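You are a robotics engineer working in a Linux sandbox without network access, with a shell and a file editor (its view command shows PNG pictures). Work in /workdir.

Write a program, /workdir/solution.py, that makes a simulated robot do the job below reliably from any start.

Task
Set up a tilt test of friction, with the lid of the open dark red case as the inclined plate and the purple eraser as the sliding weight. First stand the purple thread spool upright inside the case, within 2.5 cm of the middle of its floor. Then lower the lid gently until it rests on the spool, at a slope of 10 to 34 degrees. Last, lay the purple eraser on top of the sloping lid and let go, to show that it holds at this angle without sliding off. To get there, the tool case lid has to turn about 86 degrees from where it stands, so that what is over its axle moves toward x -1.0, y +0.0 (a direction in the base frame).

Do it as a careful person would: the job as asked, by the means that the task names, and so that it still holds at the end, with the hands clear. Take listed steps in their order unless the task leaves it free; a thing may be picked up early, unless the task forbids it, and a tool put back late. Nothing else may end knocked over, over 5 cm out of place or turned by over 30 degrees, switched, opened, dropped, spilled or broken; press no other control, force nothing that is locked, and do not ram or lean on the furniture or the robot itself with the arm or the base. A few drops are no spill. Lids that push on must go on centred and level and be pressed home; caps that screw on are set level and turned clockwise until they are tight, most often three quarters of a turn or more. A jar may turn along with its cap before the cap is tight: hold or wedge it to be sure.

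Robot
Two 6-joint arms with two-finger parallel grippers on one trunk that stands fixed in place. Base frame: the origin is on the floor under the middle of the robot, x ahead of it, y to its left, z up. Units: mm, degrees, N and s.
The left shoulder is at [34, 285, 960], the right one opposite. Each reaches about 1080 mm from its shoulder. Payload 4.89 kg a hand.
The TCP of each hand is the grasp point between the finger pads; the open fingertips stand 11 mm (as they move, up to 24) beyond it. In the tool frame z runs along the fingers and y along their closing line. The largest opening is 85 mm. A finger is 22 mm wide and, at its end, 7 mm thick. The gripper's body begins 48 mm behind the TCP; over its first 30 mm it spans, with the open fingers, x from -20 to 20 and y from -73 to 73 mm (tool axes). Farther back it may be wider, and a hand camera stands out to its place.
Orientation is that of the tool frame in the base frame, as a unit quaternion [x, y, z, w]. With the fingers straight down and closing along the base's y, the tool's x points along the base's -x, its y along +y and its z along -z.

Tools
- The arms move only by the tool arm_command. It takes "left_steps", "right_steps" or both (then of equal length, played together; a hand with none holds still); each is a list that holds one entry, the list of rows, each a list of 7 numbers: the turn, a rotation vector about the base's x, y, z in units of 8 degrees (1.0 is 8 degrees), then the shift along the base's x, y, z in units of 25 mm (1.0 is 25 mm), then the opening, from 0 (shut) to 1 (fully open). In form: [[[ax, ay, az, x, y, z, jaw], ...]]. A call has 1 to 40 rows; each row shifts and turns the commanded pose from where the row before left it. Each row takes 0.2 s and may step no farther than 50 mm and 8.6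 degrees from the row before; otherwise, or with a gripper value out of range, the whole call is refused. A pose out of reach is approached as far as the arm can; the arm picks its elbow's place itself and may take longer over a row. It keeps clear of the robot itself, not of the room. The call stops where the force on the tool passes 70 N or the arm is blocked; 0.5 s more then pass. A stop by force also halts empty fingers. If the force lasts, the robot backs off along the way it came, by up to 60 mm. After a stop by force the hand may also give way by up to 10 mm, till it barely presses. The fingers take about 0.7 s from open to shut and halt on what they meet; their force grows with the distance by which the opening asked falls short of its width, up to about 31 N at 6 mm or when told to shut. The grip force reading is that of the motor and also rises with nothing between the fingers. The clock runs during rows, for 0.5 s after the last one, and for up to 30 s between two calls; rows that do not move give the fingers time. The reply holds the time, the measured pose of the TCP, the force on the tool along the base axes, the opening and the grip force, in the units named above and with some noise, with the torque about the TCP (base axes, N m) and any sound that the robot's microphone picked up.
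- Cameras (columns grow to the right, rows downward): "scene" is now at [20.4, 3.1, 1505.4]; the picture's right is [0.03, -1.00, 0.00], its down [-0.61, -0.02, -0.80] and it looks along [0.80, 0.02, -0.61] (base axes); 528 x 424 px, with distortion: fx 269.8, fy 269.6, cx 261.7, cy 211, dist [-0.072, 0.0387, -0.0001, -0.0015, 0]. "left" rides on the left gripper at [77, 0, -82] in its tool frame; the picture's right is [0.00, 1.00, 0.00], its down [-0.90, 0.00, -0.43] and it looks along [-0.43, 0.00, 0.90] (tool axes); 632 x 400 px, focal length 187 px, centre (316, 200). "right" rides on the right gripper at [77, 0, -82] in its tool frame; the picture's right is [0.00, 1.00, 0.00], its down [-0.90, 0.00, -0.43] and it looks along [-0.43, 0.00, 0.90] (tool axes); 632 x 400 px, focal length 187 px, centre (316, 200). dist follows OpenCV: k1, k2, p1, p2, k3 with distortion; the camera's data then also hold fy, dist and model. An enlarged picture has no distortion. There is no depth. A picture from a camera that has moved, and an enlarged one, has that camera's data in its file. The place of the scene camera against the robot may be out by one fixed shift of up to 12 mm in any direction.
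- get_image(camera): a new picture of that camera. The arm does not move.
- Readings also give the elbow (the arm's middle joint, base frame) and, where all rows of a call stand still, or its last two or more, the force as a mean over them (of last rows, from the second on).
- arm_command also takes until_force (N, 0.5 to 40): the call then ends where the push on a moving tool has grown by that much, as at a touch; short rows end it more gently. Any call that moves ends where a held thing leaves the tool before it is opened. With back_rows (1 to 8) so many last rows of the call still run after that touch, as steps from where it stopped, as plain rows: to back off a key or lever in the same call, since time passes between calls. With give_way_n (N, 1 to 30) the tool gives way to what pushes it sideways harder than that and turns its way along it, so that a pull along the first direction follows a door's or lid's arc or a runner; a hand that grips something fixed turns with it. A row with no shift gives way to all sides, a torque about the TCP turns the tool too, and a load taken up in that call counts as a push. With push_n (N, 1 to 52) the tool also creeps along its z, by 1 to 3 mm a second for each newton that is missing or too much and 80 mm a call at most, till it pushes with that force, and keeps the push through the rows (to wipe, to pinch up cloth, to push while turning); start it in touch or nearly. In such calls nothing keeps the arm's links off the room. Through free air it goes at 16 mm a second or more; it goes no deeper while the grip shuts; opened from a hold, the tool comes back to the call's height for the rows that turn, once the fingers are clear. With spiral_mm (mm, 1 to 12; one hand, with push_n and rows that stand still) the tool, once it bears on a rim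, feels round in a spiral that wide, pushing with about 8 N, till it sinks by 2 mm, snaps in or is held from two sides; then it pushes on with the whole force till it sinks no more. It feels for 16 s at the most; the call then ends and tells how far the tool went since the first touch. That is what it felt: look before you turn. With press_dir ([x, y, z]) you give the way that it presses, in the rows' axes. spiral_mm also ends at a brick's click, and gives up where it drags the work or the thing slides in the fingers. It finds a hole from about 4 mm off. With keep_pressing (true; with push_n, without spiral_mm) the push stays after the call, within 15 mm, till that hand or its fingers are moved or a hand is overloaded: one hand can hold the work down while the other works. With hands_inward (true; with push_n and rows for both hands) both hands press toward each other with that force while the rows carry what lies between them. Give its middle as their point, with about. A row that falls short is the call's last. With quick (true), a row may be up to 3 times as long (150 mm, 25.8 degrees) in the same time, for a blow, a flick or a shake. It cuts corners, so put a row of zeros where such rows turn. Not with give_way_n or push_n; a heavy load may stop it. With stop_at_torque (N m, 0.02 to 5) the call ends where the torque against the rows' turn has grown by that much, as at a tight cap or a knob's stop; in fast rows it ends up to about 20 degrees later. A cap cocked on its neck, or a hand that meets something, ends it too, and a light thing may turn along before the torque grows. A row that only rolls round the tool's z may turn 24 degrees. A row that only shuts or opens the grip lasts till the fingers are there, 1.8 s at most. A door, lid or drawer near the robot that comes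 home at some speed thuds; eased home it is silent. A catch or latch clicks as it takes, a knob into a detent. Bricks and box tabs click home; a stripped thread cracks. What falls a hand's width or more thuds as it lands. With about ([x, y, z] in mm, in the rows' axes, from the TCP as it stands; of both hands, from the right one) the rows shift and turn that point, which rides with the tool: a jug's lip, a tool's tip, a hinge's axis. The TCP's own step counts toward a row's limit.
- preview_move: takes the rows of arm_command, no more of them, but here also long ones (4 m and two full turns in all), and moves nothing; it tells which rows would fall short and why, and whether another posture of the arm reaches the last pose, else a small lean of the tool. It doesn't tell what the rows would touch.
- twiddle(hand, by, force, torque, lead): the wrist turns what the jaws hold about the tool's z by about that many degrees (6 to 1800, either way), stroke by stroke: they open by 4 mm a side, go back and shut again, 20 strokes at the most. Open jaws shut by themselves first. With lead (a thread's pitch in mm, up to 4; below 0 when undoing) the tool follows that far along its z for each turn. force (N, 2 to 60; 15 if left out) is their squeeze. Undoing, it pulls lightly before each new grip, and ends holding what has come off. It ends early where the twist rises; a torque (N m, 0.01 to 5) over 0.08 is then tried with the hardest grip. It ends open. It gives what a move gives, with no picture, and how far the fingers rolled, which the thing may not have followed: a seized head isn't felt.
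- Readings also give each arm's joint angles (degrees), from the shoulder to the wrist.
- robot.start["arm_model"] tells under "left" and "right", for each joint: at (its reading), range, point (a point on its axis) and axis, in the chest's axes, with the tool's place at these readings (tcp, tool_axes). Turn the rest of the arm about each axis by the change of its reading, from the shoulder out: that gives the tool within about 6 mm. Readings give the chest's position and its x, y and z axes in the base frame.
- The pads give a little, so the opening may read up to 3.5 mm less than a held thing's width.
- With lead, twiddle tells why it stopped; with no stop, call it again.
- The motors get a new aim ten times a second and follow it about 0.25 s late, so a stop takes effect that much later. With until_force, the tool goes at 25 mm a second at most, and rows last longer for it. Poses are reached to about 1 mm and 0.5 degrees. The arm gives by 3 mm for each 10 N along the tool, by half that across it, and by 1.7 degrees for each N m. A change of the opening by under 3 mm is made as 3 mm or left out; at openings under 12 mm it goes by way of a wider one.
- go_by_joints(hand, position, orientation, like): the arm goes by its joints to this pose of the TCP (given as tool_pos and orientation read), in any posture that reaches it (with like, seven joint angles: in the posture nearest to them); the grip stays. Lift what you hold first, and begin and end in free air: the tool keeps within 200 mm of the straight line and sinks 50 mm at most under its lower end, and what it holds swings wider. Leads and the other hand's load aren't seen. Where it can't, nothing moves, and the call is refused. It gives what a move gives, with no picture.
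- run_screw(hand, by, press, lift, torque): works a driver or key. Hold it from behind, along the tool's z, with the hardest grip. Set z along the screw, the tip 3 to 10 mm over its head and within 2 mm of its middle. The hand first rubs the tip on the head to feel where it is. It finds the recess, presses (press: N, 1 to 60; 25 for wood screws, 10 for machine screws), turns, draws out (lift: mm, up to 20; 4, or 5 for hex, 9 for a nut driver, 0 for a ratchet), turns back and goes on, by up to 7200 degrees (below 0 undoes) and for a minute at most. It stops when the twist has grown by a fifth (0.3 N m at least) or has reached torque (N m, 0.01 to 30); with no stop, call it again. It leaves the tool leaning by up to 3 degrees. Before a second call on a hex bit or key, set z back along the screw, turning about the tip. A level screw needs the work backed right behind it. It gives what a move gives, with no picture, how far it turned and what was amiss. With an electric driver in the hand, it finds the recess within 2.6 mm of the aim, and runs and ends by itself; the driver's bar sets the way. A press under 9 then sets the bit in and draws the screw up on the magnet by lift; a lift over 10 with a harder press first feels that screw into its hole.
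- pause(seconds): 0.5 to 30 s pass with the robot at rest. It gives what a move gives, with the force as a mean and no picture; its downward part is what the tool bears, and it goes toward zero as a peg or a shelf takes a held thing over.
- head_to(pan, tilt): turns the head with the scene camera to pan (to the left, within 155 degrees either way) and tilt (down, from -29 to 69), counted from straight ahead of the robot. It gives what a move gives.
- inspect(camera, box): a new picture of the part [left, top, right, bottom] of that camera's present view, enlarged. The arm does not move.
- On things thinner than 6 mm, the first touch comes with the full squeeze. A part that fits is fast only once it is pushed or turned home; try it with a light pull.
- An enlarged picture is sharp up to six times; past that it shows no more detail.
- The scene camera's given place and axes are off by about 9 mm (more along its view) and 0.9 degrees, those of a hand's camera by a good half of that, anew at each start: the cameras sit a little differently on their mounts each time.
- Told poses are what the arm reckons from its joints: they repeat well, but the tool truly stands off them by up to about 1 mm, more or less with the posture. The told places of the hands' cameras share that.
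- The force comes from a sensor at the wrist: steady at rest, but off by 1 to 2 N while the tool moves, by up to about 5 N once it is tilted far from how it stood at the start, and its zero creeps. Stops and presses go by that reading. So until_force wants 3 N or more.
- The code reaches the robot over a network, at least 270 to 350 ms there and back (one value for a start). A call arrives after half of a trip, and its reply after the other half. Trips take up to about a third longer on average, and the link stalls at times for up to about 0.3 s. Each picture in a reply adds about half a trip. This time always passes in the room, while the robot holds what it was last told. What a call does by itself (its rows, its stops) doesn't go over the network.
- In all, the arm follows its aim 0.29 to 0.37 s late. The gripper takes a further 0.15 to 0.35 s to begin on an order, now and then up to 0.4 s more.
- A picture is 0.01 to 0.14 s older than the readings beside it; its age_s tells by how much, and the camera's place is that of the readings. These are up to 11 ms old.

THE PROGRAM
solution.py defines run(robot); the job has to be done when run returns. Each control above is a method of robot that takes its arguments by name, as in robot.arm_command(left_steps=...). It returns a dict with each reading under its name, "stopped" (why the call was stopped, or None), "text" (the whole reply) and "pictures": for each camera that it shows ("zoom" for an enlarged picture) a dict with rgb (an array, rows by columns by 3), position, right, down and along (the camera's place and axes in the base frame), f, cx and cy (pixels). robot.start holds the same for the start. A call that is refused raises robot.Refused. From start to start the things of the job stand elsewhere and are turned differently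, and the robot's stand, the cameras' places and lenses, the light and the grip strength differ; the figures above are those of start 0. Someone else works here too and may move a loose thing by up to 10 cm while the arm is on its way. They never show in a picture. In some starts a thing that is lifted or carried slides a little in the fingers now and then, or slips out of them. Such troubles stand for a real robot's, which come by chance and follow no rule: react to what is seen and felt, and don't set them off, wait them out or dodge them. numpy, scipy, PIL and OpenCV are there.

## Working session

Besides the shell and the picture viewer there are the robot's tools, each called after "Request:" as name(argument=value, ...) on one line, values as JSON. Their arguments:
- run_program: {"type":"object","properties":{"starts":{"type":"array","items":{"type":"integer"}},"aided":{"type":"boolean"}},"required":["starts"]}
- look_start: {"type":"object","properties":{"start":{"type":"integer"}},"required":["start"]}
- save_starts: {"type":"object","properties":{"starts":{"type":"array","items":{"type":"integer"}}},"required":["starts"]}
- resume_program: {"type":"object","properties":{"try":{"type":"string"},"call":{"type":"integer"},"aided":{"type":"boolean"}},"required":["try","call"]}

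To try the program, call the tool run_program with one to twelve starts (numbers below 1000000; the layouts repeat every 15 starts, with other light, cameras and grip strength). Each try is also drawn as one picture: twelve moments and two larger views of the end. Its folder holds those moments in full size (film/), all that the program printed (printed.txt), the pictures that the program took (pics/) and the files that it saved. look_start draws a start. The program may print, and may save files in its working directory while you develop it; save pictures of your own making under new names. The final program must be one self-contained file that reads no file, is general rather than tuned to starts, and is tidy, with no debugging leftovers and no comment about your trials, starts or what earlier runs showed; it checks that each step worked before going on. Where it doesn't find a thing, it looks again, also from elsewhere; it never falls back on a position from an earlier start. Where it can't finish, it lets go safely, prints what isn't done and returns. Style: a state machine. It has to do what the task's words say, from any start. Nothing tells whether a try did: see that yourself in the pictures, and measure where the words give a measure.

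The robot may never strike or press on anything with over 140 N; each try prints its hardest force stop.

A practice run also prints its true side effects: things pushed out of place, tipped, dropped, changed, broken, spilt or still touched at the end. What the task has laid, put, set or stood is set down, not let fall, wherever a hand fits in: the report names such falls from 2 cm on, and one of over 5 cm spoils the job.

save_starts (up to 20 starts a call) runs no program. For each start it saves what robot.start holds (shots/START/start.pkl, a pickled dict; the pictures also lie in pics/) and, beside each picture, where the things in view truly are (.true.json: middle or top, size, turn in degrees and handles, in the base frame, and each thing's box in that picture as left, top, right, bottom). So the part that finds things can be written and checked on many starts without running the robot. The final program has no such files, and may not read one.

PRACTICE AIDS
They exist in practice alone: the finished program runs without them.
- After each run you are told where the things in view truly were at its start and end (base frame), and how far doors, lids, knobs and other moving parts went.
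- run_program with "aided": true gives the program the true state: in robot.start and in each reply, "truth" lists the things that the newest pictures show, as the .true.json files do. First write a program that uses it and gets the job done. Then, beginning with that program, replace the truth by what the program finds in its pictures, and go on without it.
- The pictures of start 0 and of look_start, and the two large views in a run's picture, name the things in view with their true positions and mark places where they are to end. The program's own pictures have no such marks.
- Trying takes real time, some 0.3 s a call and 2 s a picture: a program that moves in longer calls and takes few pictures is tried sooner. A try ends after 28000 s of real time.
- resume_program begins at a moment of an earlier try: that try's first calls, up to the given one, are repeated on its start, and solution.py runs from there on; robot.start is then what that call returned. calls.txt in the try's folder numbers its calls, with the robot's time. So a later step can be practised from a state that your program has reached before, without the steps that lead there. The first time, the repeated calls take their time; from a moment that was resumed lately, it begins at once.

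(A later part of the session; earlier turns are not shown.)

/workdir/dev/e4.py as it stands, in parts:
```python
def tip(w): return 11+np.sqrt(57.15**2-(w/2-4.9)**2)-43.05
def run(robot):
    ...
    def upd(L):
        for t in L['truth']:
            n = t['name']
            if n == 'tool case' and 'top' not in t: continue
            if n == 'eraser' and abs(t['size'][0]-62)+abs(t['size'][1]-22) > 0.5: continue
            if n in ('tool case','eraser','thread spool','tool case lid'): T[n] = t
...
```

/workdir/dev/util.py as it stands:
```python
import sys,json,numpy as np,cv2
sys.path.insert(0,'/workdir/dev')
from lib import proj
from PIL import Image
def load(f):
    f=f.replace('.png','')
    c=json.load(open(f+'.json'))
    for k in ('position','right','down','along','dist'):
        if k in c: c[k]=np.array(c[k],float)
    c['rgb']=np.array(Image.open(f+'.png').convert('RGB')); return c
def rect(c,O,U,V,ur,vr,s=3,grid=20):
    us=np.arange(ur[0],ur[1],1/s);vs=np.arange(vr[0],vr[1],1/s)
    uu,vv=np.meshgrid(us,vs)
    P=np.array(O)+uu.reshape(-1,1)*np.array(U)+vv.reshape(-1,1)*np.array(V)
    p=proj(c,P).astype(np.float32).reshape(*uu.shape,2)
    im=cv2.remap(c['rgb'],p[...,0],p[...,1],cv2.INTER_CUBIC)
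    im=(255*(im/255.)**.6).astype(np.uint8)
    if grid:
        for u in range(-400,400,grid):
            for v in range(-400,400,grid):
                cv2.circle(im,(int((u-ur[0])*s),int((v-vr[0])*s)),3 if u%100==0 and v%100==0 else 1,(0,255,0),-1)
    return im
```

Request:
run_program(starts=[0,11], aided=true)

```text
start 0: the program ran to its end; ended at 99 s after 63 calls; force stops 0; side effects: none; picture: runs/006_start0/film.png
truly, at the start (base frame, mm): thread spool middle [650.0, -307.0, 781.0], turned -127.0 degrees; tool case top [828.0, -51.0, 763.0], turned -90.0 degrees; tool case lid middle [954.0, -51.0, 864.0], turned to 108.0 degrees (shut 0.0, open 108.0); eraser middle [642.0, 216.0, 766.0], turned 123.0 degrees
truly, at the end (base frame, mm): tool case lid middle [830.0, -51.0, 811.0], turned to 11.9 degrees (shut 0.0, open 108.0); eraser middle [642.0, 216.0, 766.0], turned 123.0 degrees; pen middle [785.0, -132.0, 768.0], turned -92.0 degrees; tool case middle [830.0, -50.0, 773.0], turned -90.0 degrees; card tag middle [1108.0, -120.0, 761.0], turned -92.0 degrees; card tag middle [1113.0, -44.0, 761.0], turned -86.0 degrees; card tag middle [1112.0, -195.0, 761.0], turned -87.0 degrees; tulle piece middle [1122.0, 72.0, 763.0], its own corners [[1076.0, 126.0, 760.0], [1084.0, 19.0, 760.0], [1166.0, 19.0, 760.0], [1158.0, 126.0, 760.0]], 100% lying open; window frame middle [904.0, 255.0, 761.0], turned -93.0 degrees; large tulle bow middle [994.0, -475.0, 956.0], its own corners [[985.0, -533.0, 947.0], [993.0, -463.0, 978.0], [990.0, -446.0, 924.0], [1000.0, -422.0, 932.0]], 33% lying open; window backing middle [1012.0, 255.0, 761.0], turned -88.0 degrees; album cover middle [979.0, -520.0, 860.0], turned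 to 24.8 degrees (shut 0.0, open 255.0)
truly, parts that move: tool case lid turns from 0 (shut) to 108 (open) degrees: 108 at the start, 11.8 to 108 on the way, 11.9 at the end; glue gun switch turns from -12 (shut) to 12 (open) degrees: -12 at the start, -12 to -12 on the way, -12 at the end; glue gun trigger turns from 0 (shut) to 20 (open) degrees: -0 at the start, -0 to -0 on the way, -0 at the end; album cover turns from 0 (shut) to 255 (open) degrees: 24.8 at the start, 24.8 to 24.8 on the way, 24.8 at the end; striped album page turns from 0 (shut) to 255 (open) degrees: 9.2 at the start, 9.2 to 9.2 on the way, 9.2 at the end; desk lamp head turns from 0 (shut) to 50 (open) degrees: 0 at the start, 0 to 0 on the way, 0 at the end
 w 46.8 0.0 stop None
right t 51.5 pos [967.6, -143.2, 923.1] F [-0.3, 0.4, -0.8] T [-0.08, -0.09, -0.03] w 46.8 0.1 stop None
arc 82 56.4 [888.3, -143.5, 951.5] [ 888.1 -143.   951.7] [0.1, 0.0, -0.7] 25.2 0.0 [10.8, 46.4, 0.0, 60.7, 129.0, 94.1, -80.1] None []
    tool case lid [912.0, -51.0, 872.0] None None 80.9 [916.0, -51.0, 782.0]
arc 55 61.5 [810.9, -142.2, 925.7] [ 811.7 -143.   925.3] [-0.5, 0.0, 0.0] 25.2 0.6 [12.7, 37.4, 0.0, 87.1, 156.7, 96.7, -79.4] None []
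    tool case lid [865.0, -51.0, 857.0] None None 49.2 [916.0, -51.0, 782.0]
arc 24 67.0 [754.3, -143.5, 849.2] [ 754.3 -143.   849.4] [-1.6, 0.0, -1.1] 28.3 0.4 [15.7, 48.4, 0.0, 105.4, 211.6, 103.4, -81.5] None []
    tool case lid [833.0, -51.0, 819.0] None None 17.4 [916.0, -51.0, 782.0]
arc 5 71.8 [745.3, -143.2, 822.6] [ 738.8 -143.   794.6] [-0.1, 1.2, 1.3] 28.3 0.6 [16.3, 54.4, 0.0, 105.3, 222.8, 104.6, -82.6] stopped in row 17 (right hand): the force on the tool changed by as much as was asked; the commanded pose now lies on the row's line, as far along as the tool got []
    tool case lid [830.0, -51.0, 811.0] None None 11.8 [916.0, -51.0, 782.0]
right t 74.7 pos [706.5, -143.2, 846.5] F [-1.2, 1.2, -0.3] T [-0.13, -0.1, -0.19] w 28.3 0.0 stop None
    tool case lid [830.0, -51.0, 811.0] None None 11.9 [916.0, -51.0, 782.0]
    thread spool [838.0, -66.0, 785.0] -129.0 1 None None
right t 77.2 pos [657.4, -91.2, 839.6] F [-1.2, 0.7, -0.4] T [-0.11, -0.16, -0.11] w 85.2 0.0 stop None
right t 81.7 pos [520.2, -328.8, 1121.0] F [0.1, 0.6, 0.0] T [-0.09, 0.03, -0.01] w 85.2 0.1 stop None
left t 84.7 pos [767.0, -50.7, 959.6] F [0.0, 1.1, 0.0] T [-0.17, 0.01, 0.0] w 85.2 0.1 stop None
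left t 86.6 pos [792.2, -97.7, 942.0] F [-0.6, 0.7, 0.0] T [-0.09, -0.09, 0.0] w 85.2 0.0 stop None
left t 89.2 pos [792.6, -101.6, 936.9] F [0.0, 0.6, 0.3] T [-0.09, 0.0, 0.0] w 41.3 0.0 stop None
    eraser [823.0, -157.0, 769.0] -85.0 0 None None
left t 92.2 pos [797.5, -112.2, 905.0] F [-0.4, 0.4, 0.3] T [-0.05, -0.06, 0.01] w 41.3 0.0 stop None
    eraser [823.0, -157.0, 769.0] -85.0 0 None None
left t 94.5 pos [797.1, -112.3, 905.0] F [-0.2, 0.5, 0.2] T [-0.06, -0.03, 0.01] w 0.0 17.5 stop None
left t 96.0 pos [797.4, -114.1, 903.2] F [0.5, 0.4, 0.7] T [-0.04, 0.07, 0.01] w 0.0 17.4 stop None
    eraser [823.0, -157.0, 769.0] -85.0 0 None None
left t 97.8 pos [798.8, -109.7, 902.0] F [0.1, 0.1, -0.2] T [-0.01, 0.01, 0.0] w 0.0 17.6 stop None
    eraser [823.0, -157.0, 769.0] -85.0 0 None None
LOST

start 11: the program ran to its end; ended at 119 s after 70 calls; force stops 0; side effects: none; picture: runs/006_start11/film.png
truly, at the start (base frame, mm): thread spool middle [567.0, -258.0, 781.0], turned 85.0 degrees; tool case top [728.0, 0.0, 763.0], turned -90.0 degrees; tool case lid middle [854.0, -1.0, 864.0], turned to 108.0 degrees (shut 0.0, open 108.0); eraser middle [630.0, 212.0, 766.0], turned -173.0 degrees; pen middle [685.0, -81.0, 768.0], turned -92.0 degrees; eraser middle [723.0, -106.0, 769.0], turned -85.0 degrees; pen middle [768.0, -81.0, 768.0], turned 88.0 degrees; tool case middle [730.0, 0.0, 773.0], turned -90.0 degrees
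truly, at the end (base frame, mm): tool case lid middle [744.0, 0.0, 810.0], turned to 11.4 degrees (shut 0.0, open 108.0); eraser middle [630.0, 212.0, 766.0], turned -173.0 degrees; tool case middle [744.0, 1.0, 773.0], turned -90.0 degrees; pen middle [694.0, -80.0, 767.0], turned -92.0 degrees; card tag middle [1008.0, -70.0, 761.0], turned -92.0 degrees; tulle piece middle [1022.0, 122.0, 763.0], its own corners [[976.0, 176.0, 760.0], [984.0, 69.0, 760.0], [1066.0, 69.0, 760.0], [1058.0, 176.0, 760.0]], 100% lying open; card tag middle [1012.0, -145.0, 761.0], turned -87.0 degrees; window frame middle [804.0, 305.0, 761.0], turned -93.0 degrees; window backing middle [912.0, 305.0, 761.0], turned -88.0 degrees; large tulle bow middle [894.0, -425.0, 956.0], its own corners [[885.0, -482.0, 947.0], [893.0, -412.0, 978.0], [890.0, -396.0, 924.0], [900.0, -372.0, 932.0]], 33% lying open; desk caddy middle [1132.0, -175.0, 865.0], turned -77.0 degrees; small tulle bow middle [883.0, -515.0, 969.0], its own corners [[877.0, -490.0, 995.0], [878.0, -511.0, 999.0], [874.0, -535.0, 995.0], [879.0, -480.0, 987.0]], 23% lying open; lid middle [1160.0, 140.0, 824.0], turned -90.0 degrees; bead dish middle [1175.0, 40.0, 773.0], turned -90.0 degrees
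truly, parts that move: tool case lid turns from 0 (shut) to 108 (open) degrees: 108 at the start, 10.7 to 108 on the way, 11.4 at the end; glue gun switch turns from -12 (shut) to 12 (open) degrees: -12 at the start, -12 to -12 on the way, -12 at the end; glue gun trigger turns from 0 (shut) to 20 (open) degrees: -0 at the start, -0 to -0 on the way, -0 at the end; album cover turns from 0 (shut) to 255 (open) degrees: 24.8 at the start, 24.8 to 24.8 on the way, 24.8 at the end; striped album page turns from 0 (shut) to 255 (open) degrees: 9.2 at the start, 9.2 to 9.2 on the way, 9.2 at the end; flowered album page turns from 0 (shut) to 255 (open) degrees: 9.6 at the start, 9.6 to 9.6 on the way, 9.6 at the end; desk lamp head turns from 0 (shut) to 50 (open) degrees: 0 at the start, 0 to 0 on the way, 0 at the end
92.2, 844.3] F [1.8, 1.4, -0.9] T [-0.05, -0.06, -0.19] w 26.7 0.1 stop None
    tool case lid [730.0, -1.0, 811.0] None None 11.8 [816.0, 0.0, 782.0]
    thread spool [737.0, -13.0, 785.0] 85.0 1 None None
right t 73.1 pos [558.2, -40.0, 840.2] F [2.6, 2.0, 0.5] T [-0.15, 0.24, -0.23] w 85.3 0.0 stop None
right t 77.6 pos [519.8, -330.0, 1120.4] F [0.9, 1.2, 0.8] T [-0.17, 0.13, -0.02] w 85.3 0.1 stop None
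left t 80.6 pos [668.4, -0.4, 959.6] F [0.6, -0.2, 0.4] T [0.02, 0.1, 0.01] w 85.3 0.0 stop None
left t 82.9 pos [722.7, -106.1, 920.5] F [0.1, 0.1, 0.8] T [0.0, 0.01, 0.02] w 85.3 0.1 stop None
left t 87.1 pos [721.6, -106.0, 836.8] F [-10.0, 2.4, 32.0] T [0.28, 1.01, 0.03] w 46.3 10.3 stop None
    eraser [733.0, -107.0, 769.0] -84.0 0 None None
MOVED
left t 88.9 pos [724.6, -105.7, 873.4] F [0.4, 0.1, 0.1] T [-0.02, 0.06, 0.0] w 40.7 0.7 stop stopped in row 2 (left hand): the held thing left the tool; the commanded pose is now the measured one
left t 92.3 pos [733.0, -107.0, 920.6] F [0.0, 0.0, 0.2] T [0.02, -0.01, -0.01] w 40.7 0.1 stop None
left t 96.6 pos [731.2, -108.1, 833.4] F [-6.1, -0.8, 23.7] T [0.1, 0.52, 0.12] w 46.8 7.0 stop None
    eraser [738.0, -106.0, 769.0] -85.0 0 None None
MOVED
left t 99.1 pos [734.6, -106.0, 875.8] F [0.4, -0.3, 0.1] T [0.06, 0.06, 0.0] w 40.7 0.2 stop None
left t 102.5 pos [738.1, -105.9, 920.1] F [0.1, -0.1, 0.4] T [0.01, 0.02, 0.01] w 40.7 0.0 stop None
left t 106.7 pos [736.1, -106.3, 836.0] F [-9.1, 3.0, 30.4] T [0.13, 0.9, 0.04] w 46.3 9.9 stop None
    eraser [745.0, -105.0, 769.0] -85.0 0 None None
MOVED
left t 108.3 pos [738.6, -105.9, 839.4] F [0.2, -0.1, 0.5] T [0.02, 0.05, 0.0] w 42.0 0.2 stop stopped in row 1 (left hand): the held thing left the tool; the commanded pose is now the measured one
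left t 109.6 pos [739.2, -105.8, 839.8] F [1.6, -0.1, 2.8] T [0.0, 0.12, 0.01] w 41.2 0.0 stop stopped in row 3 (left hand): the force on the tool changed by as much as was asked; the commanded pose now lies on the row's line, as far along as the tool got
    eraser [737.0, -105.0, 769.0] -86.0 0 None None
left t 111.9 pos [739.0, -105.9, 838.9] F [0.0, -0.1, 0.6] T [0.02, 0.0, 0.02] w 0.0 13.3 stop None
left t 113.5 pos [737.7, -106.0, 880.1] F [0.4, -0.3, 0.2] T [0.06, 0.06, -0.01] w 0.0 12.8 stop None
    eraser [737.0, -105.0, 769.0] -86.0 0 None None
left t 117.4 pos [742.5, -0.2, 880.4] F [0.8, -0.9, 0.4] T [0.11, 0.11, -0.02] w 0.0 13.1 stop None
    eraser [737.0, -105.0, 769.0] -86.0 0 None None
LOST
```

```bash
cd /workdir; python3 - <<'EOF'
s=open('dev/e4.py').read()
s=s.replace("if n == 'eraser' and abs(t['size'][0]-62)+abs(t['size'][1]-22) > 0.5: continue","if n == 'eraser' and t['centre'][1] < -90 and 767.5 < t['centre'][2] < 776: continue")
s=s.replace("def tip(w)","import builtins\n_f=open('out.txt','w')\ndef print(*a): builtins.print(*a,file=_f,flush=True)\ndef tip(w)")
open('dev/e4.py','w').write(s)
EOF
cat dev/lib.py dev/e4.py > solution.py
```

```text
(no output)
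```

Request:
run_program(starts=[0,1,3,5,7,9,10,11,12,14], aided=true)

```text
start 0: the program ran to its end; ended at 98 s after 59 calls; force stops 0; side effects: none; picture: runs/007_start0/film.png
truly, at the start (base frame, mm): thread spool middle [650.0, -307.0, 781.0], turned -127.0 degrees; tool case top [828.0, -51.0, 763.0], turned -90.0 degrees; tool case lid middle [954.0, -51.0, 864.0], turned to 108.0 degrees (shut 0.0, open 108.0); eraser middle [642.0, 216.0, 766.0], turned 123.0 degrees
truly, at the end (base frame, mm): tool case lid middle [830.0, -51.0, 811.0], turned to 11.8 degrees (shut 0.0, open 108.0); eraser middle [695.0, 141.0, 766.0], turned 137.0 degrees; tool case middle [830.0, -50.0, 773.0], turned -90.0 degrees; window frame middle [904.0, 255.0, 761.0], turned -93.0 degrees; pen middle [785.0, -132.0, 768.0], turned -92.0 degrees; window backing middle [1012.0, 255.0, 761.0], turned -88.0 degrees; powdered tag middle [888.0, 415.0, 761.0], turned -4.0 degrees; paper rose middle [1000.0, 368.0, 768.0], turned -90.0 degrees; rose dish middle [1000.0, 390.0, 773.0], turned -90.0 degrees; tulle piece middle [1122.0, 72.0, 763.0], its own corners [[1076.0, 126.0, 760.0], [1084.0, 19.0, 760.0], [1166.0, 19.0, 760.0], [1158.0, 126.0, 760.0]], 100% lying open; paper rose middle [1021.0, 383.0, 768.0], turned -40.0 degrees; card tag middle [1113.0, -44.0, 761.0], turned -86.0 degrees
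truly, parts that move: tool case lid turns from 0 (shut) to 108 (open) degrees: 108 at the start, 11.7 to 108 on the way, 11.8 at the end; glue gun switch turns from -12 (shut) to 12 (open) degrees: -12 at the start, -12 to -12 on the way, -12 at the end; glue gun trigger turns from 0 (shut) to 20 (open) degrees: -0 at the start, -0 to -0 on the way, -0 at the end; album cover turns from 0 (shut) to 255 (open) degrees: 24.8 at the start, 24.8 to 24.8 on the way, 24.8 at the end; striped album page turns from 0 (shut) to 255 (open) degrees: 9.2 at the start, 9.2 to 9.2 on the way, 9.2 at the end; desk lamp head turns from 0 (shut) to 50 (open) degrees: 0 at the start, 0 to 0 on the way, 0 at the end

start 1: the program ran to its end; ended at 112 s after 67 calls; force stops 0; side effects: none; picture: runs/007_start1/film.png
truly, at the start (base frame, mm): thread spool middle [665.0, -245.0, 781.0], turned -86.0 degrees; tool case top [778.0, 0.0, 763.0], turned -90.0 degrees; tool case lid middle [904.0, -1.0, 864.0], turned to 108.0 degrees (shut 0.0, open 108.0); eraser middle [646.0, 260.0, 766.0], turned 115.0 degrees; pen middle [735.0, -81.0, 768.0], turned -92.0 degrees; eraser middle [773.0, -106.0, 769.0], turned -85.0 degrees
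truly, at the end (base frame, mm): tool case lid middle [780.0, -1.0, 811.0], turned to 11.8 degrees (shut 0.0, open 108.0); eraser middle [781.0, -1.0, 819.0], turned 180.0 degrees
truly, parts that move: tool case lid turns from 0 (shut) to 108 (open) degrees: 108 at the start, 11.8 to 108 on the way, 11.8 at the end; glue gun switch turns from -12 (shut) to 12 (open) degrees: -12 at the start, -12 to -12 on the way, -12 at the end; glue gun trigger turns from 0 (shut) to 20 (open) degrees: -0 at the start, -0 to -0 on the way, -0 at the end; album cover turns from 0 (shut) to 255 (open) degrees: 24.8 at the start, 24.8 to 24.8 on the way, 24.8 at the end; striped album page turns from 0 (shut) to 255 (open) degrees: 9.2 at the start, 9.2 to 9.2 on the way, 9.2 at the end; flowered album page turns from 0 (shut) to 255 (open) degrees: 9.6 at the start, 9.6 to 9.6 on the way, 9.6 at the end; dotted album page turns from 0 (shut) to 255 (open) degrees: 2.8 at the start, 2.8 to 2.8 on the way, 2.8 at the end; desk lamp head turns from 0 (shut) to 50 (open) degrees: 0 at the start, 0 to 0 on the way, 0 at the end

start 3: the program ran to its end; ended at 114 s after 67 calls; force stops 0; side effects: none; picture: runs/007_start3/film.png
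truly, at the start (base frame, mm): thread spool middle [603.0, -320.0, 781.0], turned -98.0 degrees; tool case top [778.0, -51.0, 763.0], turned -90.0 degrees; tool case lid middle [904.0, -51.0, 864.0], turned to 108.0 degrees (shut 0.0, open 108.0); eraser middle [585.0, 208.0, 766.0], turned -63.0 degrees
truly, at the end (base frame, mm): tool case lid middle [780.0, -51.0, 811.0], turned to 11.9 degrees (shut 0.0, open 108.0); eraser middle [783.0, -50.0, 819.0], turned 0.0 degrees
truly, parts that move: tool case lid turns from 0 (shut) to 108 (open) degrees: 108 at the start, 11.8 to 108 on the way, 11.9 at the end; glue gun switch turns from -12 (shut) to 12 (open) degrees: -12 at the start, -12 to -12 on the way, -12 at the end; glue gun trigger turns from 0 (shut) to 20 (open) degrees: -0 at the start, -0 to -0 on the way, -0 at the end; album cover turns from 0 (shut) to 255 (open) degrees: 24.8 at the start, 24.8 to 24.8 on the way, 24.8 at the end; striped album page turns from 0 (shut) to 255 (open) degrees: 9.2 at the start, 9.2 to 9.2 on the way, 9.2 at the end; desk lamp head turns from 0 (shut) to 50 (open) degrees: 0 at the start, 0 to 0 on the way, 0 at the end

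start 5: the program ran to its end; ended at 136 s after 77 calls; force stops 0; side effects: none; picture: runs/007_start5/film.png
truly, at the start (base frame, mm): thread spool middle [610.0, -313.0, 781.0], turned -70.0 degrees; tool case top [778.0, -1.0, 763.0], turned -90.0 degrees; tool case lid middle [904.0, -1.0, 864.0], turned to 108.0 degrees (shut 0.0, open 108.0); eraser middle [626.0, 208.0, 766.0], turned -83.0 degrees; large tulle bow middle [944.0, -425.0, 956.0], its own corners [[935.0, -483.0, 947.0], [943.0, -413.0, 978.0], [940.0, -396.0, 924.0], [950.0, -372.0, 932.0]], 33% lying open; small tulle bow middle [933.0, -515.0, 969.0], its own corners [[927.0, -491.0, 995.0], [928.0, -511.0, 999.0], [924.0, -536.0, 995.0], [929.0, -480.0, 987.0]], 23% lying open; album cover middle [929.0, -470.0, 860.0], turned to 24.8 degrees (shut 0.0, open 255.0); eraser middle [773.0, -107.0, 769.0], turned -85.0 degrees; pen middle [735.0, -82.0, 768.0], turned -92.0 degrees; striped album page middle [960.0, -471.0, 847.0], turned to 9.2 degrees (shut 0.0, open 255.0)
truly, at the end (base frame, mm): tool case lid middle [780.0, -1.0, 811.0], turned to 11.8 degrees (shut 0.0, open 108.0); eraser middle [782.0, 0.0, 819.0], turned 0.0 degrees
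truly, parts that move: tool case lid turns from 0 (shut) to 108 (open) degrees: 108 at the start, 11.7 to 108 on the way, 11.8 at the end; album cover turns from 0 (shut) to 255 (open) degrees: 24.8 at the start, 24.8 to 24.8 on the way, 24.8 at the end; striped album page turns from 0 (shut) to 255 (open) degrees: 9.2 at the start, 9.2 to 9.2 on the way, 9.2 at the end; glue gun switch turns from -12 (shut) to 12 (open) degrees: -12 at the start, -12 to -12 on the way, -12 at the end; dotted album page turns from 0 (shut) to 255 (open) degrees: 2.8 at the start, 2.8 to 2.8 on the way, 2.8 at the end; desk lamp head turns from 0 (shut) to 50 (open) degrees: 0 at the start, 0 to 0 on the way, 0 at the end

start 7: the program ran to its end; ended at 116 s after 67 calls; force stops 0; side effects: none; picture: runs/007_start7/film.png
truly, at the start (base frame, mm): thread spool middle [671.0, -242.0, 781.0], turned 49.0 degrees; tool case top [728.0, -1.0, 763.0], turned -90.0 degrees; tool case lid middle [854.0, -1.0, 864.0], turned to 108.0 degrees (shut 0.0, open 108.0); eraser middle [570.0, 300.0, 766.0], turned 106.0 degrees; bone folder middle [758.0, 76.0, 766.0], turned -92.0 degrees; window frame middle [804.0, 305.0, 761.0], turned -93.0 degrees; tool case middle [730.0, 0.0, 773.0], turned -90.0 degrees; large tulle bow middle [894.0, -425.0, 956.0], its own corners [[885.0, -483.0, 947.0], [893.0, -413.0, 978.0], [890.0, -396.0, 924.0], [900.0, -372.0, 932.0]], 33% lying open; pen middle [685.0, -82.0, 768.0], turned -92.0 degrees; powdered tag middle [788.0, 465.0, 761.0], turned -4.0 degrees; small tulle bow middle [883.0, -515.0, 969.0], its own corners [[877.0, -491.0, 995.0], [878.0, -511.0, 999.0], [874.0, -536.0, 995.0], [879.0, -480.0,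 987.0]], 23% lying open; window backing middle [912.0, 305.0, 761.0], turned -88.0 degrees
truly, at the end (base frame, mm): tool case lid middle [730.0, -1.0, 811.0], turned to 11.9 degrees (shut 0.0, open 108.0); eraser middle [733.0, -1.0, 819.0], turned 180.0 degrees; large tulle bow middle [894.0, -425.0, 956.0], its own corners [[885.0, -483.0, 947.0], [893.0, -413.0, 978.0], [890.0, -396.0, 924.0], [900.0, -372.0, 932.0]], 33% lying open; small tulle bow middle [883.0, -515.0, 969.0], its own corners [[877.0, -491.0, 995.0], [878.0, -511.0, 999.0], [874.0, -536.0, 995.0], [879.0, -480.0, 987.0]], 23% lying open
truly, parts that move: tool case lid turns from 0 (shut) to 108 (open) degrees: 108 at the start, 11.9 to 108 on the way, 11.9 at the end; glue gun switch turns from -12 (shut) to 12 (open) degrees: -12 at the start, -12 to -12 on the way, -12 at the end; glue gun trigger turns from 0 (shut) to 20 (open) degrees: -0 at the start, -0 to -0 on the way, -0 at the end; album cover turns from 0 (shut) to 255 (open) degrees: 24.8 at the start, 24.8 to 24.8 on the way, 24.8 at the end; striped album page turns from 0 (shut) to 255 (open) degrees: 9.2 at the start, 9.2 to 9.2 on the way, 9.2 at the end; flowered album page turns from 0 (shut) to 255 (open) degrees: 9.6 at the start, 9.6 to 9.6 on the way, 9.6 at the end; desk lamp head turns from 0 (shut) to 50 (open) degrees: 0 at the start, 0 to 0 on the way, 0 at the end

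start 9: the program ran to its end; ended at 118 s after 67 calls; force stops 0; side effects: none; picture: runs/007_start9/film.png
truly, at the start (base frame, mm): thread spool middle [757.0, -312.0, 781.0], turned -170.0 degrees; tool case top [828.0, -1.0, 763.0], turned -90.0 degrees; tool case lid middle [954.0, -1.0, 864.0], turned to 108.0 degrees (shut 0.0, open 108.0); eraser middle [799.0, 287.0, 766.0], turned -151.0 degrees
truly, at the end (base frame, mm): tool case lid middle [830.0, -1.0, 811.0], turned to 11.8 degrees (shut 0.0, open 108.0); eraser middle [826.0, 7.0, 820.0], turned -179.0 degrees
truly, parts that move: tool case lid turns from 0 (shut) to 108 (open) degrees: 108 at the start, 11.7 to 108 on the way, 11.8 at the end; glue gun switch turns from -12 (shut) to 12 (open) degrees: -12 at the start, -12 to -12 on the way, -12 at the end; glue gun trigger turns from 0 (shut) to 20 (open) degrees: -0 at the start, -0 to -0 on the way, -0 at the end; album cover turns from 0 (shut) to 255 (open) degrees: 24.8 at the start, 24.8 to 24.8 on the way, 24.8 at the end; striped album page turns from 0 (shut) to 255 (open) degrees: 9.2 at the start, 9.2 to 9.2 on the way, 9.2 at the end; dotted album page turns from 0 (shut) to 255 (open) degrees: 2.8 at the start, 2.8 to 2.8 on the way, 2.8 at the end; desk lamp head turns from 0 (shut) to 50 (open) degrees: 0 at the start, 0 to 0 on the way, 0 at the end; punch lever turns from 0 (shut) to 32 (open) degrees: -0 at the start, -0 to -0 on the way, -0 at the end

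start 10: the program ran to its end; ended at 114 s after 67 calls; force stops 0; side effects: none; picture: runs/007_start10/film.png
truly, at the start (base frame, mm): thread spool middle [689.0, -265.0, 781.0], turned 82.0 degrees; tool case top [828.0, -1.0, 763.0], turned -90.0 degrees; tool case lid middle [954.0, -1.0, 864.0], turned to 108.0 degrees (shut 0.0, open 108.0); eraser middle [681.0, 162.0, 766.0], turned -127.0 degrees
truly, at the end (base frame, mm): tool case lid middle [830.0, -1.0, 811.0], turned to 11.8 degrees (shut 0.0, open 108.0); eraser middle [824.0, 5.0, 821.0], turned -179.0 degrees
truly, parts that move: tool case lid turns from 0 (shut) to 108 (open) degrees: 108 at the start, 11.7 to 108 on the way, 11.8 at the end; glue gun switch turns from -12 (shut) to 12 (open) degrees: -12 at the start, -12 to -12 on the way, -12 at the end; glue gun trigger turns from 0 (shut) to 20 (open) degrees: -0 at the start, -0 to -0 on the way, -0 at the end; album cover turns from 0 (shut) to 255 (open) degrees: 24.8 at the start, 24.8 to 24.8 on the way, 24.8 at the end; striped album page turns from 0 (shut) to 255 (open) degrees: 9.2 at the start, 9.2 to 9.2 on the way, 9.2 at the end; dotted album page turns from 0 (shut) to 255 (open) degrees: 2.8 at the start, 2.8 to 2.8 on the way, 2.8 at the end; desk lamp head turns from 0 (shut) to 50 (open) degrees: 0 at the start, 0 to 0 on the way, 0 at the end

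start 11: the program ran to its end; ended at 114 s after 67 calls; force stops 0; side effects: none; picture: runs/007_start11/film.png
truly, at the start (base frame, mm): thread spool middle [567.0, -258.0, 781.0], turned 85.0 degrees; tool case top [728.0, 0.0, 763.0], turned -90.0 degrees; tool case lid middle [854.0, -1.0, 864.0], turned to 108.0 degrees (shut 0.0, open 108.0); eraser middle [630.0, 212.0, 766.0], turned -173.0 degrees; pen middle [685.0, -81.0, 768.0], turned -92.0 degrees; eraser middle [723.0, -106.0, 769.0], turned -85.0 degrees; pen middle [768.0, -81.0, 768.0], turned 88.0 degrees; tool case middle [730.0, 0.0, 773.0], turned -90.0 degrees
truly, at the end (base frame, mm): tool case lid middle [730.0, -1.0, 810.0], turned to 11.6 degrees (shut 0.0, open 108.0); eraser middle [731.0, 0.0, 819.0], turned -180.0 degrees; large tulle bow middle [894.0, -425.0, 956.0], its own corners [[885.0, -482.0, 947.0], [893.0, -412.0, 978.0], [890.0, -396.0, 924.0], [900.0, -372.0, 932.0]], 33% lying open; small tulle bow middle [883.0, -515.0, 969.0], its own corners [[877.0, -490.0, 995.0], [878.0, -511.0, 999.0], [874.0, -535.0, 995.0], [879.0, -480.0, 987.0]], 23% lying open
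truly, parts that move: tool case lid turns from 0 (shut) to 108 (open) degrees: 108 at the start, 11.6 to 108 on the way, 11.6 at the end; glue gun switch turns from -12 (shut) to 12 (open) degrees: -12 at the start, -12 to -12 on the way, -12 at the end; glue gun trigger turns from 0 (shut) to 20 (open) degrees: -0 at the start, -0 to -0 on the way, -0 at the end; album cover turns from 0 (shut) to 255 (open) degrees: 24.8 at the start, 24.8 to 24.8 on the way, 24.8 at the end; striped album page turns from 0 (shut) to 255 (open) degrees: 9.2 at the start, 9.2 to 9.2 on the way, 9.2 at the end; flowered album page turns from 0 (shut) to 255 (open) degrees: 9.6 at the start, 9.6 to 9.6 on the way, 9.6 at the end; desk lamp head turns from 0 (shut) to 50 (open) degrees: 0 at the start, 0 to 0 on the way, 0 at the end

start 12: the program ran to its end; ended at 95 s after 59 calls; force stops 0; side effects: none; picture: runs/007_start12/film.png
truly, at the start (base frame, mm): thread spool middle [771.0, -288.0, 781.0], turned 58.0 degrees; tool case top [778.0, -1.0, 763.0], turned -90.0 degrees; tool case lid middle [904.0, -1.0, 864.0], turned to 108.0 degrees (shut 0.0, open 108.0); eraser middle [617.0, 186.0, 766.0], turned 2.0 degrees; large tulle bow middle [944.0, -425.0, 956.0], its own corners [[935.0, -483.0, 947.0], [943.0, -413.0, 978.0], [940.0, -396.0, 924.0], [950.0, -372.0, 932.0]], 33% lying open; pen middle [735.0, -82.0, 768.0], turned -92.0 degrees; eraser middle [773.0, -107.0, 769.0], turned -85.0 degrees; small tulle bow middle [933.0, -515.0, 969.0], its own corners [[927.0, -491.0, 995.0], [928.0, -511.0, 999.0], [924.0, -536.0, 995.0], [929.0, -480.0, 987.0]], 23% lying open; pen middle [818.0, -82.0, 768.0], turned 88.0 degrees
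truly, at the end (base frame, mm): tool case lid middle [780.0, -1.0, 811.0], turned to 11.8 degrees (shut 0.0, open 108.0); eraser middle [617.0, 186.0, 766.0], turned 0.0 degrees; tool case middle [780.0, 0.0, 773.0], turned -90.0 degrees; pen middle [735.0, -82.0, 768.0], turned -92.0 degrees; card tag middle [1063.0, 6.0, 761.0], turned -86.0 degrees; card tag middle [1058.0, -70.0, 761.0], turned -92.0 degrees; card tag middle [1062.0, -145.0, 761.0], turned -87.0 degrees; tulle piece middle [1072.0, 122.0, 763.0], its own corners [[1026.0, 176.0, 760.0], [1034.0, 69.0, 760.0], [1116.0, 69.0, 760.0], [1108.0, 176.0, 760.0]], 100% lying open; window frame middle [854.0, 305.0, 761.0], turned -93.0 degrees; window backing middle [962.0, 305.0, 761.0], turned -88.0 degrees; desk caddy middle [1182.0, -176.0, 865.0], turned -77.0 degrees; lid middle [1210.0, 140.0, 824.0], turned -90.0 degrees; large tulle bow middle [944.0, -425.0, 956.0], its own corners [[935.0, -483.0, 947.0], [943.0, -413.0, 978.0], [940.0, -396.0, 924.0], [950.0, -372.0, 932.0]], 33% lying open; bead dish middle [1225.0, 40.0, 773.0], turned -90.0 degrees
truly, parts that move: tool case lid turns from 0 (shut) to 108 (open) degrees: 108 at the start, 11.7 to 108 on the way, 11.8 at the end; glue gun switch turns from -12 (shut) to 12 (open) degrees: -12 at the start, -12 to -12 on the way, -12 at the end; glue gun trigger turns from 0 (shut) to 20 (open) degrees: -0 at the start, -0 to -0 on the way, -0 at the end; album cover turns from 0 (shut) to 255 (open) degrees: 24.8 at the start, 24.8 to 24.8 on the way, 24.8 at the end; striped album page turns from 0 (shut) to 255 (open) degrees: 9.2 at the start, 9.2 to 9.2 on the way, 9.2 at the end; flowered album page turns from 0 (shut) to 255 (open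) degrees: 9.6 at the start, 9.6 to 9.6 on the way, 9.6 at the end; dotted album page turns from 0 (shut) to 255 (open) degrees: 2.8 at the start, 2.8 to 2.8 on the way, 2.8 at the end; desk lamp head turns from 0 (shut) to 50 (open) degrees: 0 at the start, 0 to 0 on the way, 0 at the end

start 14: the program ran to its end; ended at 116 s after 71 calls; force stops 0; side effects: none; picture: runs/007_start14/film.png
truly, at the start (base frame, mm): thread spool middle [666.0, -354.0, 781.0], turned -159.0 degrees; tool case top [728.0, -1.0, 763.0], turned -90.0 degrees; tool case lid middle [854.0, -1.0, 864.0], turned to 108.0 degrees (shut 0.0, open 108.0); eraser middle [559.0, 247.0, 766.0], turned -121.0 degrees; window frame middle [804.0, 305.0, 761.0], turned -93.0 degrees; powdered tag middle [788.0, 465.0, 761.0], turned -4.0 degrees; bone folder middle [758.0, 76.0, 766.0], turned -92.0 degrees; paper rose middle [879.0, 433.0, 768.0], turned 110.0 degrees; window backing middle [912.0, 305.0, 761.0], turned -88.0 degrees; glue gun switch middle [805.0, 630.0, 857.0], turned to -12.0 degrees (shut -12.0, open 12.0); paper rose middle [900.0, 418.0, 768.0], turned -90.0 degrees; paper rose middle [887.0, 458.0, 768.0], turned 60.0 degrees; rose dish middle [900.0, 440.0, 773.0], turned -90.0 degrees
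truly, at the end (base frame, mm): tool case lid middle [730.0, -1.0, 811.0], turned to 12.0 degrees (shut 0.0, open 108.0); eraser middle [731.0, -1.0, 820.0], turned 180.0 degrees; large tulle bow middle [894.0, -425.0, 956.0], its own corners [[885.0, -483.0, 947.0], [893.0, -413.0, 978.0], [890.0, -396.0, 924.0], [900.0, -372.0, 932.0]], 33% lying open; small tulle bow middle [883.0, -515.0, 969.0], its own corners [[877.0, -491.0, 995.0], [878.0, -511.0, 999.0], [874.0, -536.0, 995.0], [879.0, -480.0, 987.0]], 23% lying open
truly, parts that move: tool case lid turns from 0 (shut) to 108 (open) degrees: 108 at the start, 12 to 108 on the way, 12 at the end; glue gun switch turns from -12 (shut) to 12 (open) degrees: -12 at the start, -12 to -12 on the way, -12 at the end; glue gun trigger turns from 0 (shut) to 20 (open) degrees: -0 at the start, -0 to -0 on the way, -0 at the end; album cover turns from 0 (shut) to 255 (open) degrees: 24.8 at the start, 24.8 to 24.8 on the way, 24.8 at the end; striped album page turns from 0 (shut) to 255 (open) degrees: 9.2 at the start, 9.2 to 9.2 on the way, 9.2 at the end; flowered album page turns from 0 (shut) to 255 (open) degrees: 9.6 at the start, 9.6 to 9.6 on the way, 9.6 at the end; dotted album page turns from 0 (shut) to 255 (open) degrees: 2.8 at the start, 2.8 to 2.8 on the way, 2.8 at the end; desk lamp head turns from 0 (shut) to 50 (open) degrees: 0 at the start, 0 to 0 on the way, 0 at the end
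```

```bash
cd /workdir; for d in runs/007*; do echo $d; grep -E "MOVED|LOST|SOUND|plateau|left the" $d/out.txt | cut -c1-220; tail -1 $d/out.txt; done
```

```text
runs/007_start0
left t 97.3 pos [721.0, 108.9, 881.0] F [-0.8, 0.9, -0.4] T [-0.14, -0.11, 0.0] w 0.0 17.0 stop stopped in row 7 (left hand): the held thing left the tool; the commanded pose is now the measured one
LOST
LOST
runs/007_start1
plateau 13.753545114876147
    eraser [781.0, -1.0, 819.0] 180.0 12 None None
runs/007_start10
plateau 16.84500930928187
    eraser [824.0, 5.0, 821.0] -179.0 12 None None
runs/007_start11
plateau 13.987378607941814
    eraser [731.0, 0.0, 819.0] -180.0 12 None None
runs/007_start12
left t 89.9 pos [617.0, 186.4, 850.7] F [0.4, 0.2, -0.4] T [-0.04, 0.07, 0.01] w 0.0 16.9 stop stopped in row 5 (left hand): the held thing left the tool; the commanded pose is now the measured one
LOST
LOST
runs/007_start14
MOVED
plateau 13.472758030653495
    eraser [731.0, -1.0, 820.0] 180.0 12 None None
runs/007_start3
plateau 13.748887644825608
    eraser [783.0, -50.0, 819.0] 0.0 12 None None
runs/007_start5
MOVED
MOVED
plateau 13.128596956959576
    eraser [782.0, 0.0, 819.0] 0.0 12 None None
runs/007_start7
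plateau 13.01409298773764
    eraser [733.0, -1.0, 819.0] 180.0 12 None None
runs/007_start9
plateau 14.996728984177665
    eraser [826.0, 7.0, 820.0] -179.0 12 None None
```

```bash
cd /workdir; for s in 0 9 10; do echo == $s; grep -A22 -m1 "    eraser" runs/007_start$s/out.txt | sed 's/ T \[[^]]*\]//; s/the commanded.*//; s/None//g' | cut -c1-130; done; for s in 5 14; do grep -E "    (eraser|thread)|MOVED" runs/007_start$s/out.txt| sed 's/None//g' | tr '\n' ';'; echo; done; for s in 0 9 10 12; do grep -E "    (thread)" runs/007_start$s/out.txt| sed 's/None//g; s/thread spool//' | tr '\n' ';'; echo; done
```

```text
== 0
    eraser [642.0, 216.0, 766.0] 123.0 0  
left t 89.8 pos [642.4, 216.6, 787.0] F [0.0, 0.4, 0.4] w 41.3 0.1 stop 
    eraser [642.0, 216.0, 766.0] 123.0 0  
left t 92.1 pos [642.4, 216.6, 787.0] F [-0.3, 1.0, 0.1] w 22.1 30.4 stop 
left t 94.5 pos [641.4, 215.5, 880.6] F [-0.3, 0.3, 0.4] w 22.1 30.9 stop 
    eraser [642.0, 215.0, 859.0] 123.0 0  
left t 97.3 pos [721.0, 108.9, 881.0] F [-0.8, 0.9, -0.4] w 0.0 17.0 stop stopped in row 7 (left hand): the held thing left the to
    eraser [695.0, 141.0, 766.0] 137.0 0  
LOST
== 9
    eraser [799.0, 287.0, 766.0] -151.0 0  
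left t 91.4 pos [799.6, 286.7, 788.1] F [0.0, -0.5, 0.1] w 40.5 0.1 stop 
    eraser [799.0, 287.0, 766.0] -151.0 0  
left t 93.6 pos [799.5, 286.7, 788.1] F [0.3, -0.4, 0.1] w 22.0 24.2 stop 
left t 96.0 pos [798.7, 286.7, 879.7] F [0.1, -0.7, 0.0] w 22.0 24.1 stop 
    eraser [798.0, 287.0, 857.0] -151.0 0  
left t 100.4 pos [835.6, 28.6, 879.9] F [-0.1, 0.0, -0.3] w 22.0 24.2 stop 
    eraser [831.0, 28.0, 857.0] -177.0 10  
left t 102.8 pos [834.9, 24.7, 875.5] F [0.2, 0.7, -0.2] w 22.0 23.4 stop 
left t 109.4 pos [830.2, 6.8, 843.0] F [0.4, -0.8, 1.4] w 22.0 23.6 stop stopped in row 29 (left hand): the force on the tool chan
plateau 14.996728984177665
left t 111.0 pos [831.0, 7.3, 842.6] F [-0.2, 0.1, 0.4] w 43.3 0.2 stop 
left t 112.2 pos [831.0, 8.2, 848.4] F [0.1, -0.3, -0.4] w 43.3 0.1 stop 
    eraser [826.0, 7.0, 820.0] -179.0 12  
    tool case lid [830.0, -1.0, 811.0]   11.8 [916.0, -1.0, 782.0]
left t 117.2 pos [519.6, 330.1, 1120.2] F [-0.1, 0.3, 0.1] w 84.8 0.0 stop 
    eraser [826.0, 7.0, 820.0] -179.0 12  
== 10
    eraser [681.0, 162.0, 766.0] -127.0 0  
left t 89.6 pos [680.3, 160.9, 786.9] F [0.0, 0.5, -0.1] w 41.3 0.0 stop 
    eraser [681.0, 162.0, 766.0] -127.0 0  
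left t 91.9 pos [680.4, 161.0, 787.2] F [0.0, 0.5, 0.3] w 22.1 41.8 stop 
left t 94.2 pos [681.3, 161.6, 880.1] F [0.1, -0.3, -0.7] w 22.1 41.8 stop 
    eraser [682.0, 162.0, 859.0] -127.0 0  
left t 97.9 pos [827.2, 15.7, 879.8] F [0.5, 0.1, 0.3] w 22.1 42.2 stop 
    eraser [824.0, 16.0, 855.0] -175.0 11  
left t 100.3 pos [827.0, 13.9, 876.2] F [0.7, 0.3, 0.7] w 22.1 42.1 stop 
left t 106.2 pos [827.3, 5.2, 845.5] F [0.8, 0.3, 1.7] w 22.1 41.8 stop stopped in row 25 (left hand): the force on the tool chang
plateau 16.84500930928187
left t 107.8 pos [827.4, 5.1, 845.6] F [0.9, -0.2, 0.6] w 42.9 0.0 stop 
left t 108.9 pos [827.3, 5.8, 851.8] F [0.5, 0.2, 0.6] w 42.9 0.0 stop 
    eraser [824.0, 5.0, 821.0] -179.0 12  
    tool case lid [830.0, -1.0, 811.0]   11.8 [916.0, -1.0, 782.0]
left t 113.8 pos [520.5, 330.3, 1121.1] F [0.2, 0.3, -0.2] w 85.1 0.0 stop 
    eraser [824.0, 5.0, 821.0] -179.0 12  
    thread spool [610.0, -313.0, 781.0] -70.0 0  ;    thread spool [610.0, -313.0, 781.0] -70.0 0  ;    thread spool [610.0, -313.0, 818.0] -69.0 1  ;    thread spool [788.0, -14.0, 819.0] -70.0 0  ;    thread spool [788.0, -15.0, 784.0] -69.0 0  ;    thread spool [788.0, -15.0, 785.0] -69.0 1  ;    eraser [599.0, 140.0, 766.0] -84.0 0  ;MOVED;    eraser [594.0, 125.0, 766.0] -84.0 0  ;MOVED;    eraser [594.0, 125.0, 766.0] -84.0 0  ;    eraser [594.0, 125.0, 766.0] -84.0 0  ;    eraser [595.0, 125.0, 858.0] -84.0 0  ;    eraser [788.0, -1.0, 859.0] 0.0 12  ;    eraser [782.0, 0.0, 819.0] 0.0 12  ;    eraser [782.0, 0.0, 819.0] 0.0 12  ;
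    thread spool [625.0, -273.0, 781.0] -163.0 0  ;MOVED;    thread spool [625.0, -273.0, 781.0] -163.0 0  ;    thread spool [625.0, -273.0, 781.0] -163.0 0  ;    thread spool [625.0, -273.0, 819.0] -163.0 0  ;    thread spool [740.0, -15.0, 819.0] -163.0 0  ;    thread spool [739.0, -16.0, 784.0] -163.0 0  ;    thread spool [739.0, -16.0, 785.0] -163.0 1  ;    eraser [559.0, 247.0, 766.0] -121.0 0  ;    eraser [559.0, 247.0, 766.0] -121.0 0  ;    eraser [559.0, 247.0, 859.0] -121.0 0  ;    eraser [738.0, -1.0, 859.0] -180.0 12  ;    eraser [731.0, -1.0, 820.0] 180.0 12  ;    eraser [731.0, -1.0, 820.0] 180.0 12  ;
     [650.0, -307.0, 781.0] -127.0 0  ;     [650.0, -307.0, 781.0] -127.0 0  ;     [650.0, -307.0, 818.0] -127.0 0  ;     [838.0, -65.0, 817.0] -127.0 0  ;     [838.0, -66.0, 784.0] -126.0 0  ;     [837.0, -65.0, 785.0] -127.0 1  ;
     [757.0, -312.0, 781.0] -170.0 0  ;     [757.0, -312.0, 781.0] -170.0 0  ;     [757.0, -312.0, 819.0] -170.0 0  ;     [838.0, -14.0, 819.0] -170.0 0  ;     [838.0, -14.0, 784.0] -170.0 0  ;     [838.0, -14.0, 785.0] -170.0 1  ;
     [689.0, -265.0, 781.0] 82.0 0  ;     [689.0, -265.0, 781.0] 82.0 0  ;     [688.0, -264.0, 818.0] 82.0 0  ;     [838.0, -14.0, 812.0] 81.0 0  ;     [838.0, -14.0, 784.0] 81.0 0  ;     [838.0, -14.0, 785.0] 81.0 1  ;
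     [771.0, -288.0, 781.0] 58.0 0  ;     [771.0, -288.0, 781.0] 58.0 0  ;     [770.0, -287.0, 819.0] 58.0 0  ;     [789.0, -15.0, 818.0] 61.0 0  ;     [788.0, -15.0, 784.0] 61.0 0  ;     [787.0, -15.0, 785.0] 62.0 1  ;
```

```bash
cd /workdir; cat >> dev/util.py <<'EOF'
import pickle,glob
from PIL import ImageDraw
def logs(pat='007*'):
    return {d.split('/')[-2]:pickle.load(open(d,'rb')) for d in sorted(glob.glob(f'/workdir/runs/{pat}/log.pkl'))}
def sheet(ims,cols,w,out='/tmp/a.png',labels=None):
    ims=[Image.fromarray(i).convert('RGB') for i in ims]
    ims=[i.resize((w,int(i.height*w/i.width)),Image.LANCZOS) for i in ims]
    H=max(i.height for i in ims)
    M=Image.new('RGB',(w*cols,H*((len(ims)+cols-1)//cols)))
    for k,i in enumerate(ims):
        if labels: ImageDraw.Draw(i).text((2,2),str(labels[k]),fill=(0,255,0))
        M.paste(i,((k%cols)*w,(k//cols)*H))
    M.save(out)
EOF
python3 -c "
from dev.util import *
L=logs('007_start10')['007_start10']
sheet([e['pic']['rgb'] for e in L],6,320,labels=[e['tag'] for e in L])"
```

```text
(no output)
```

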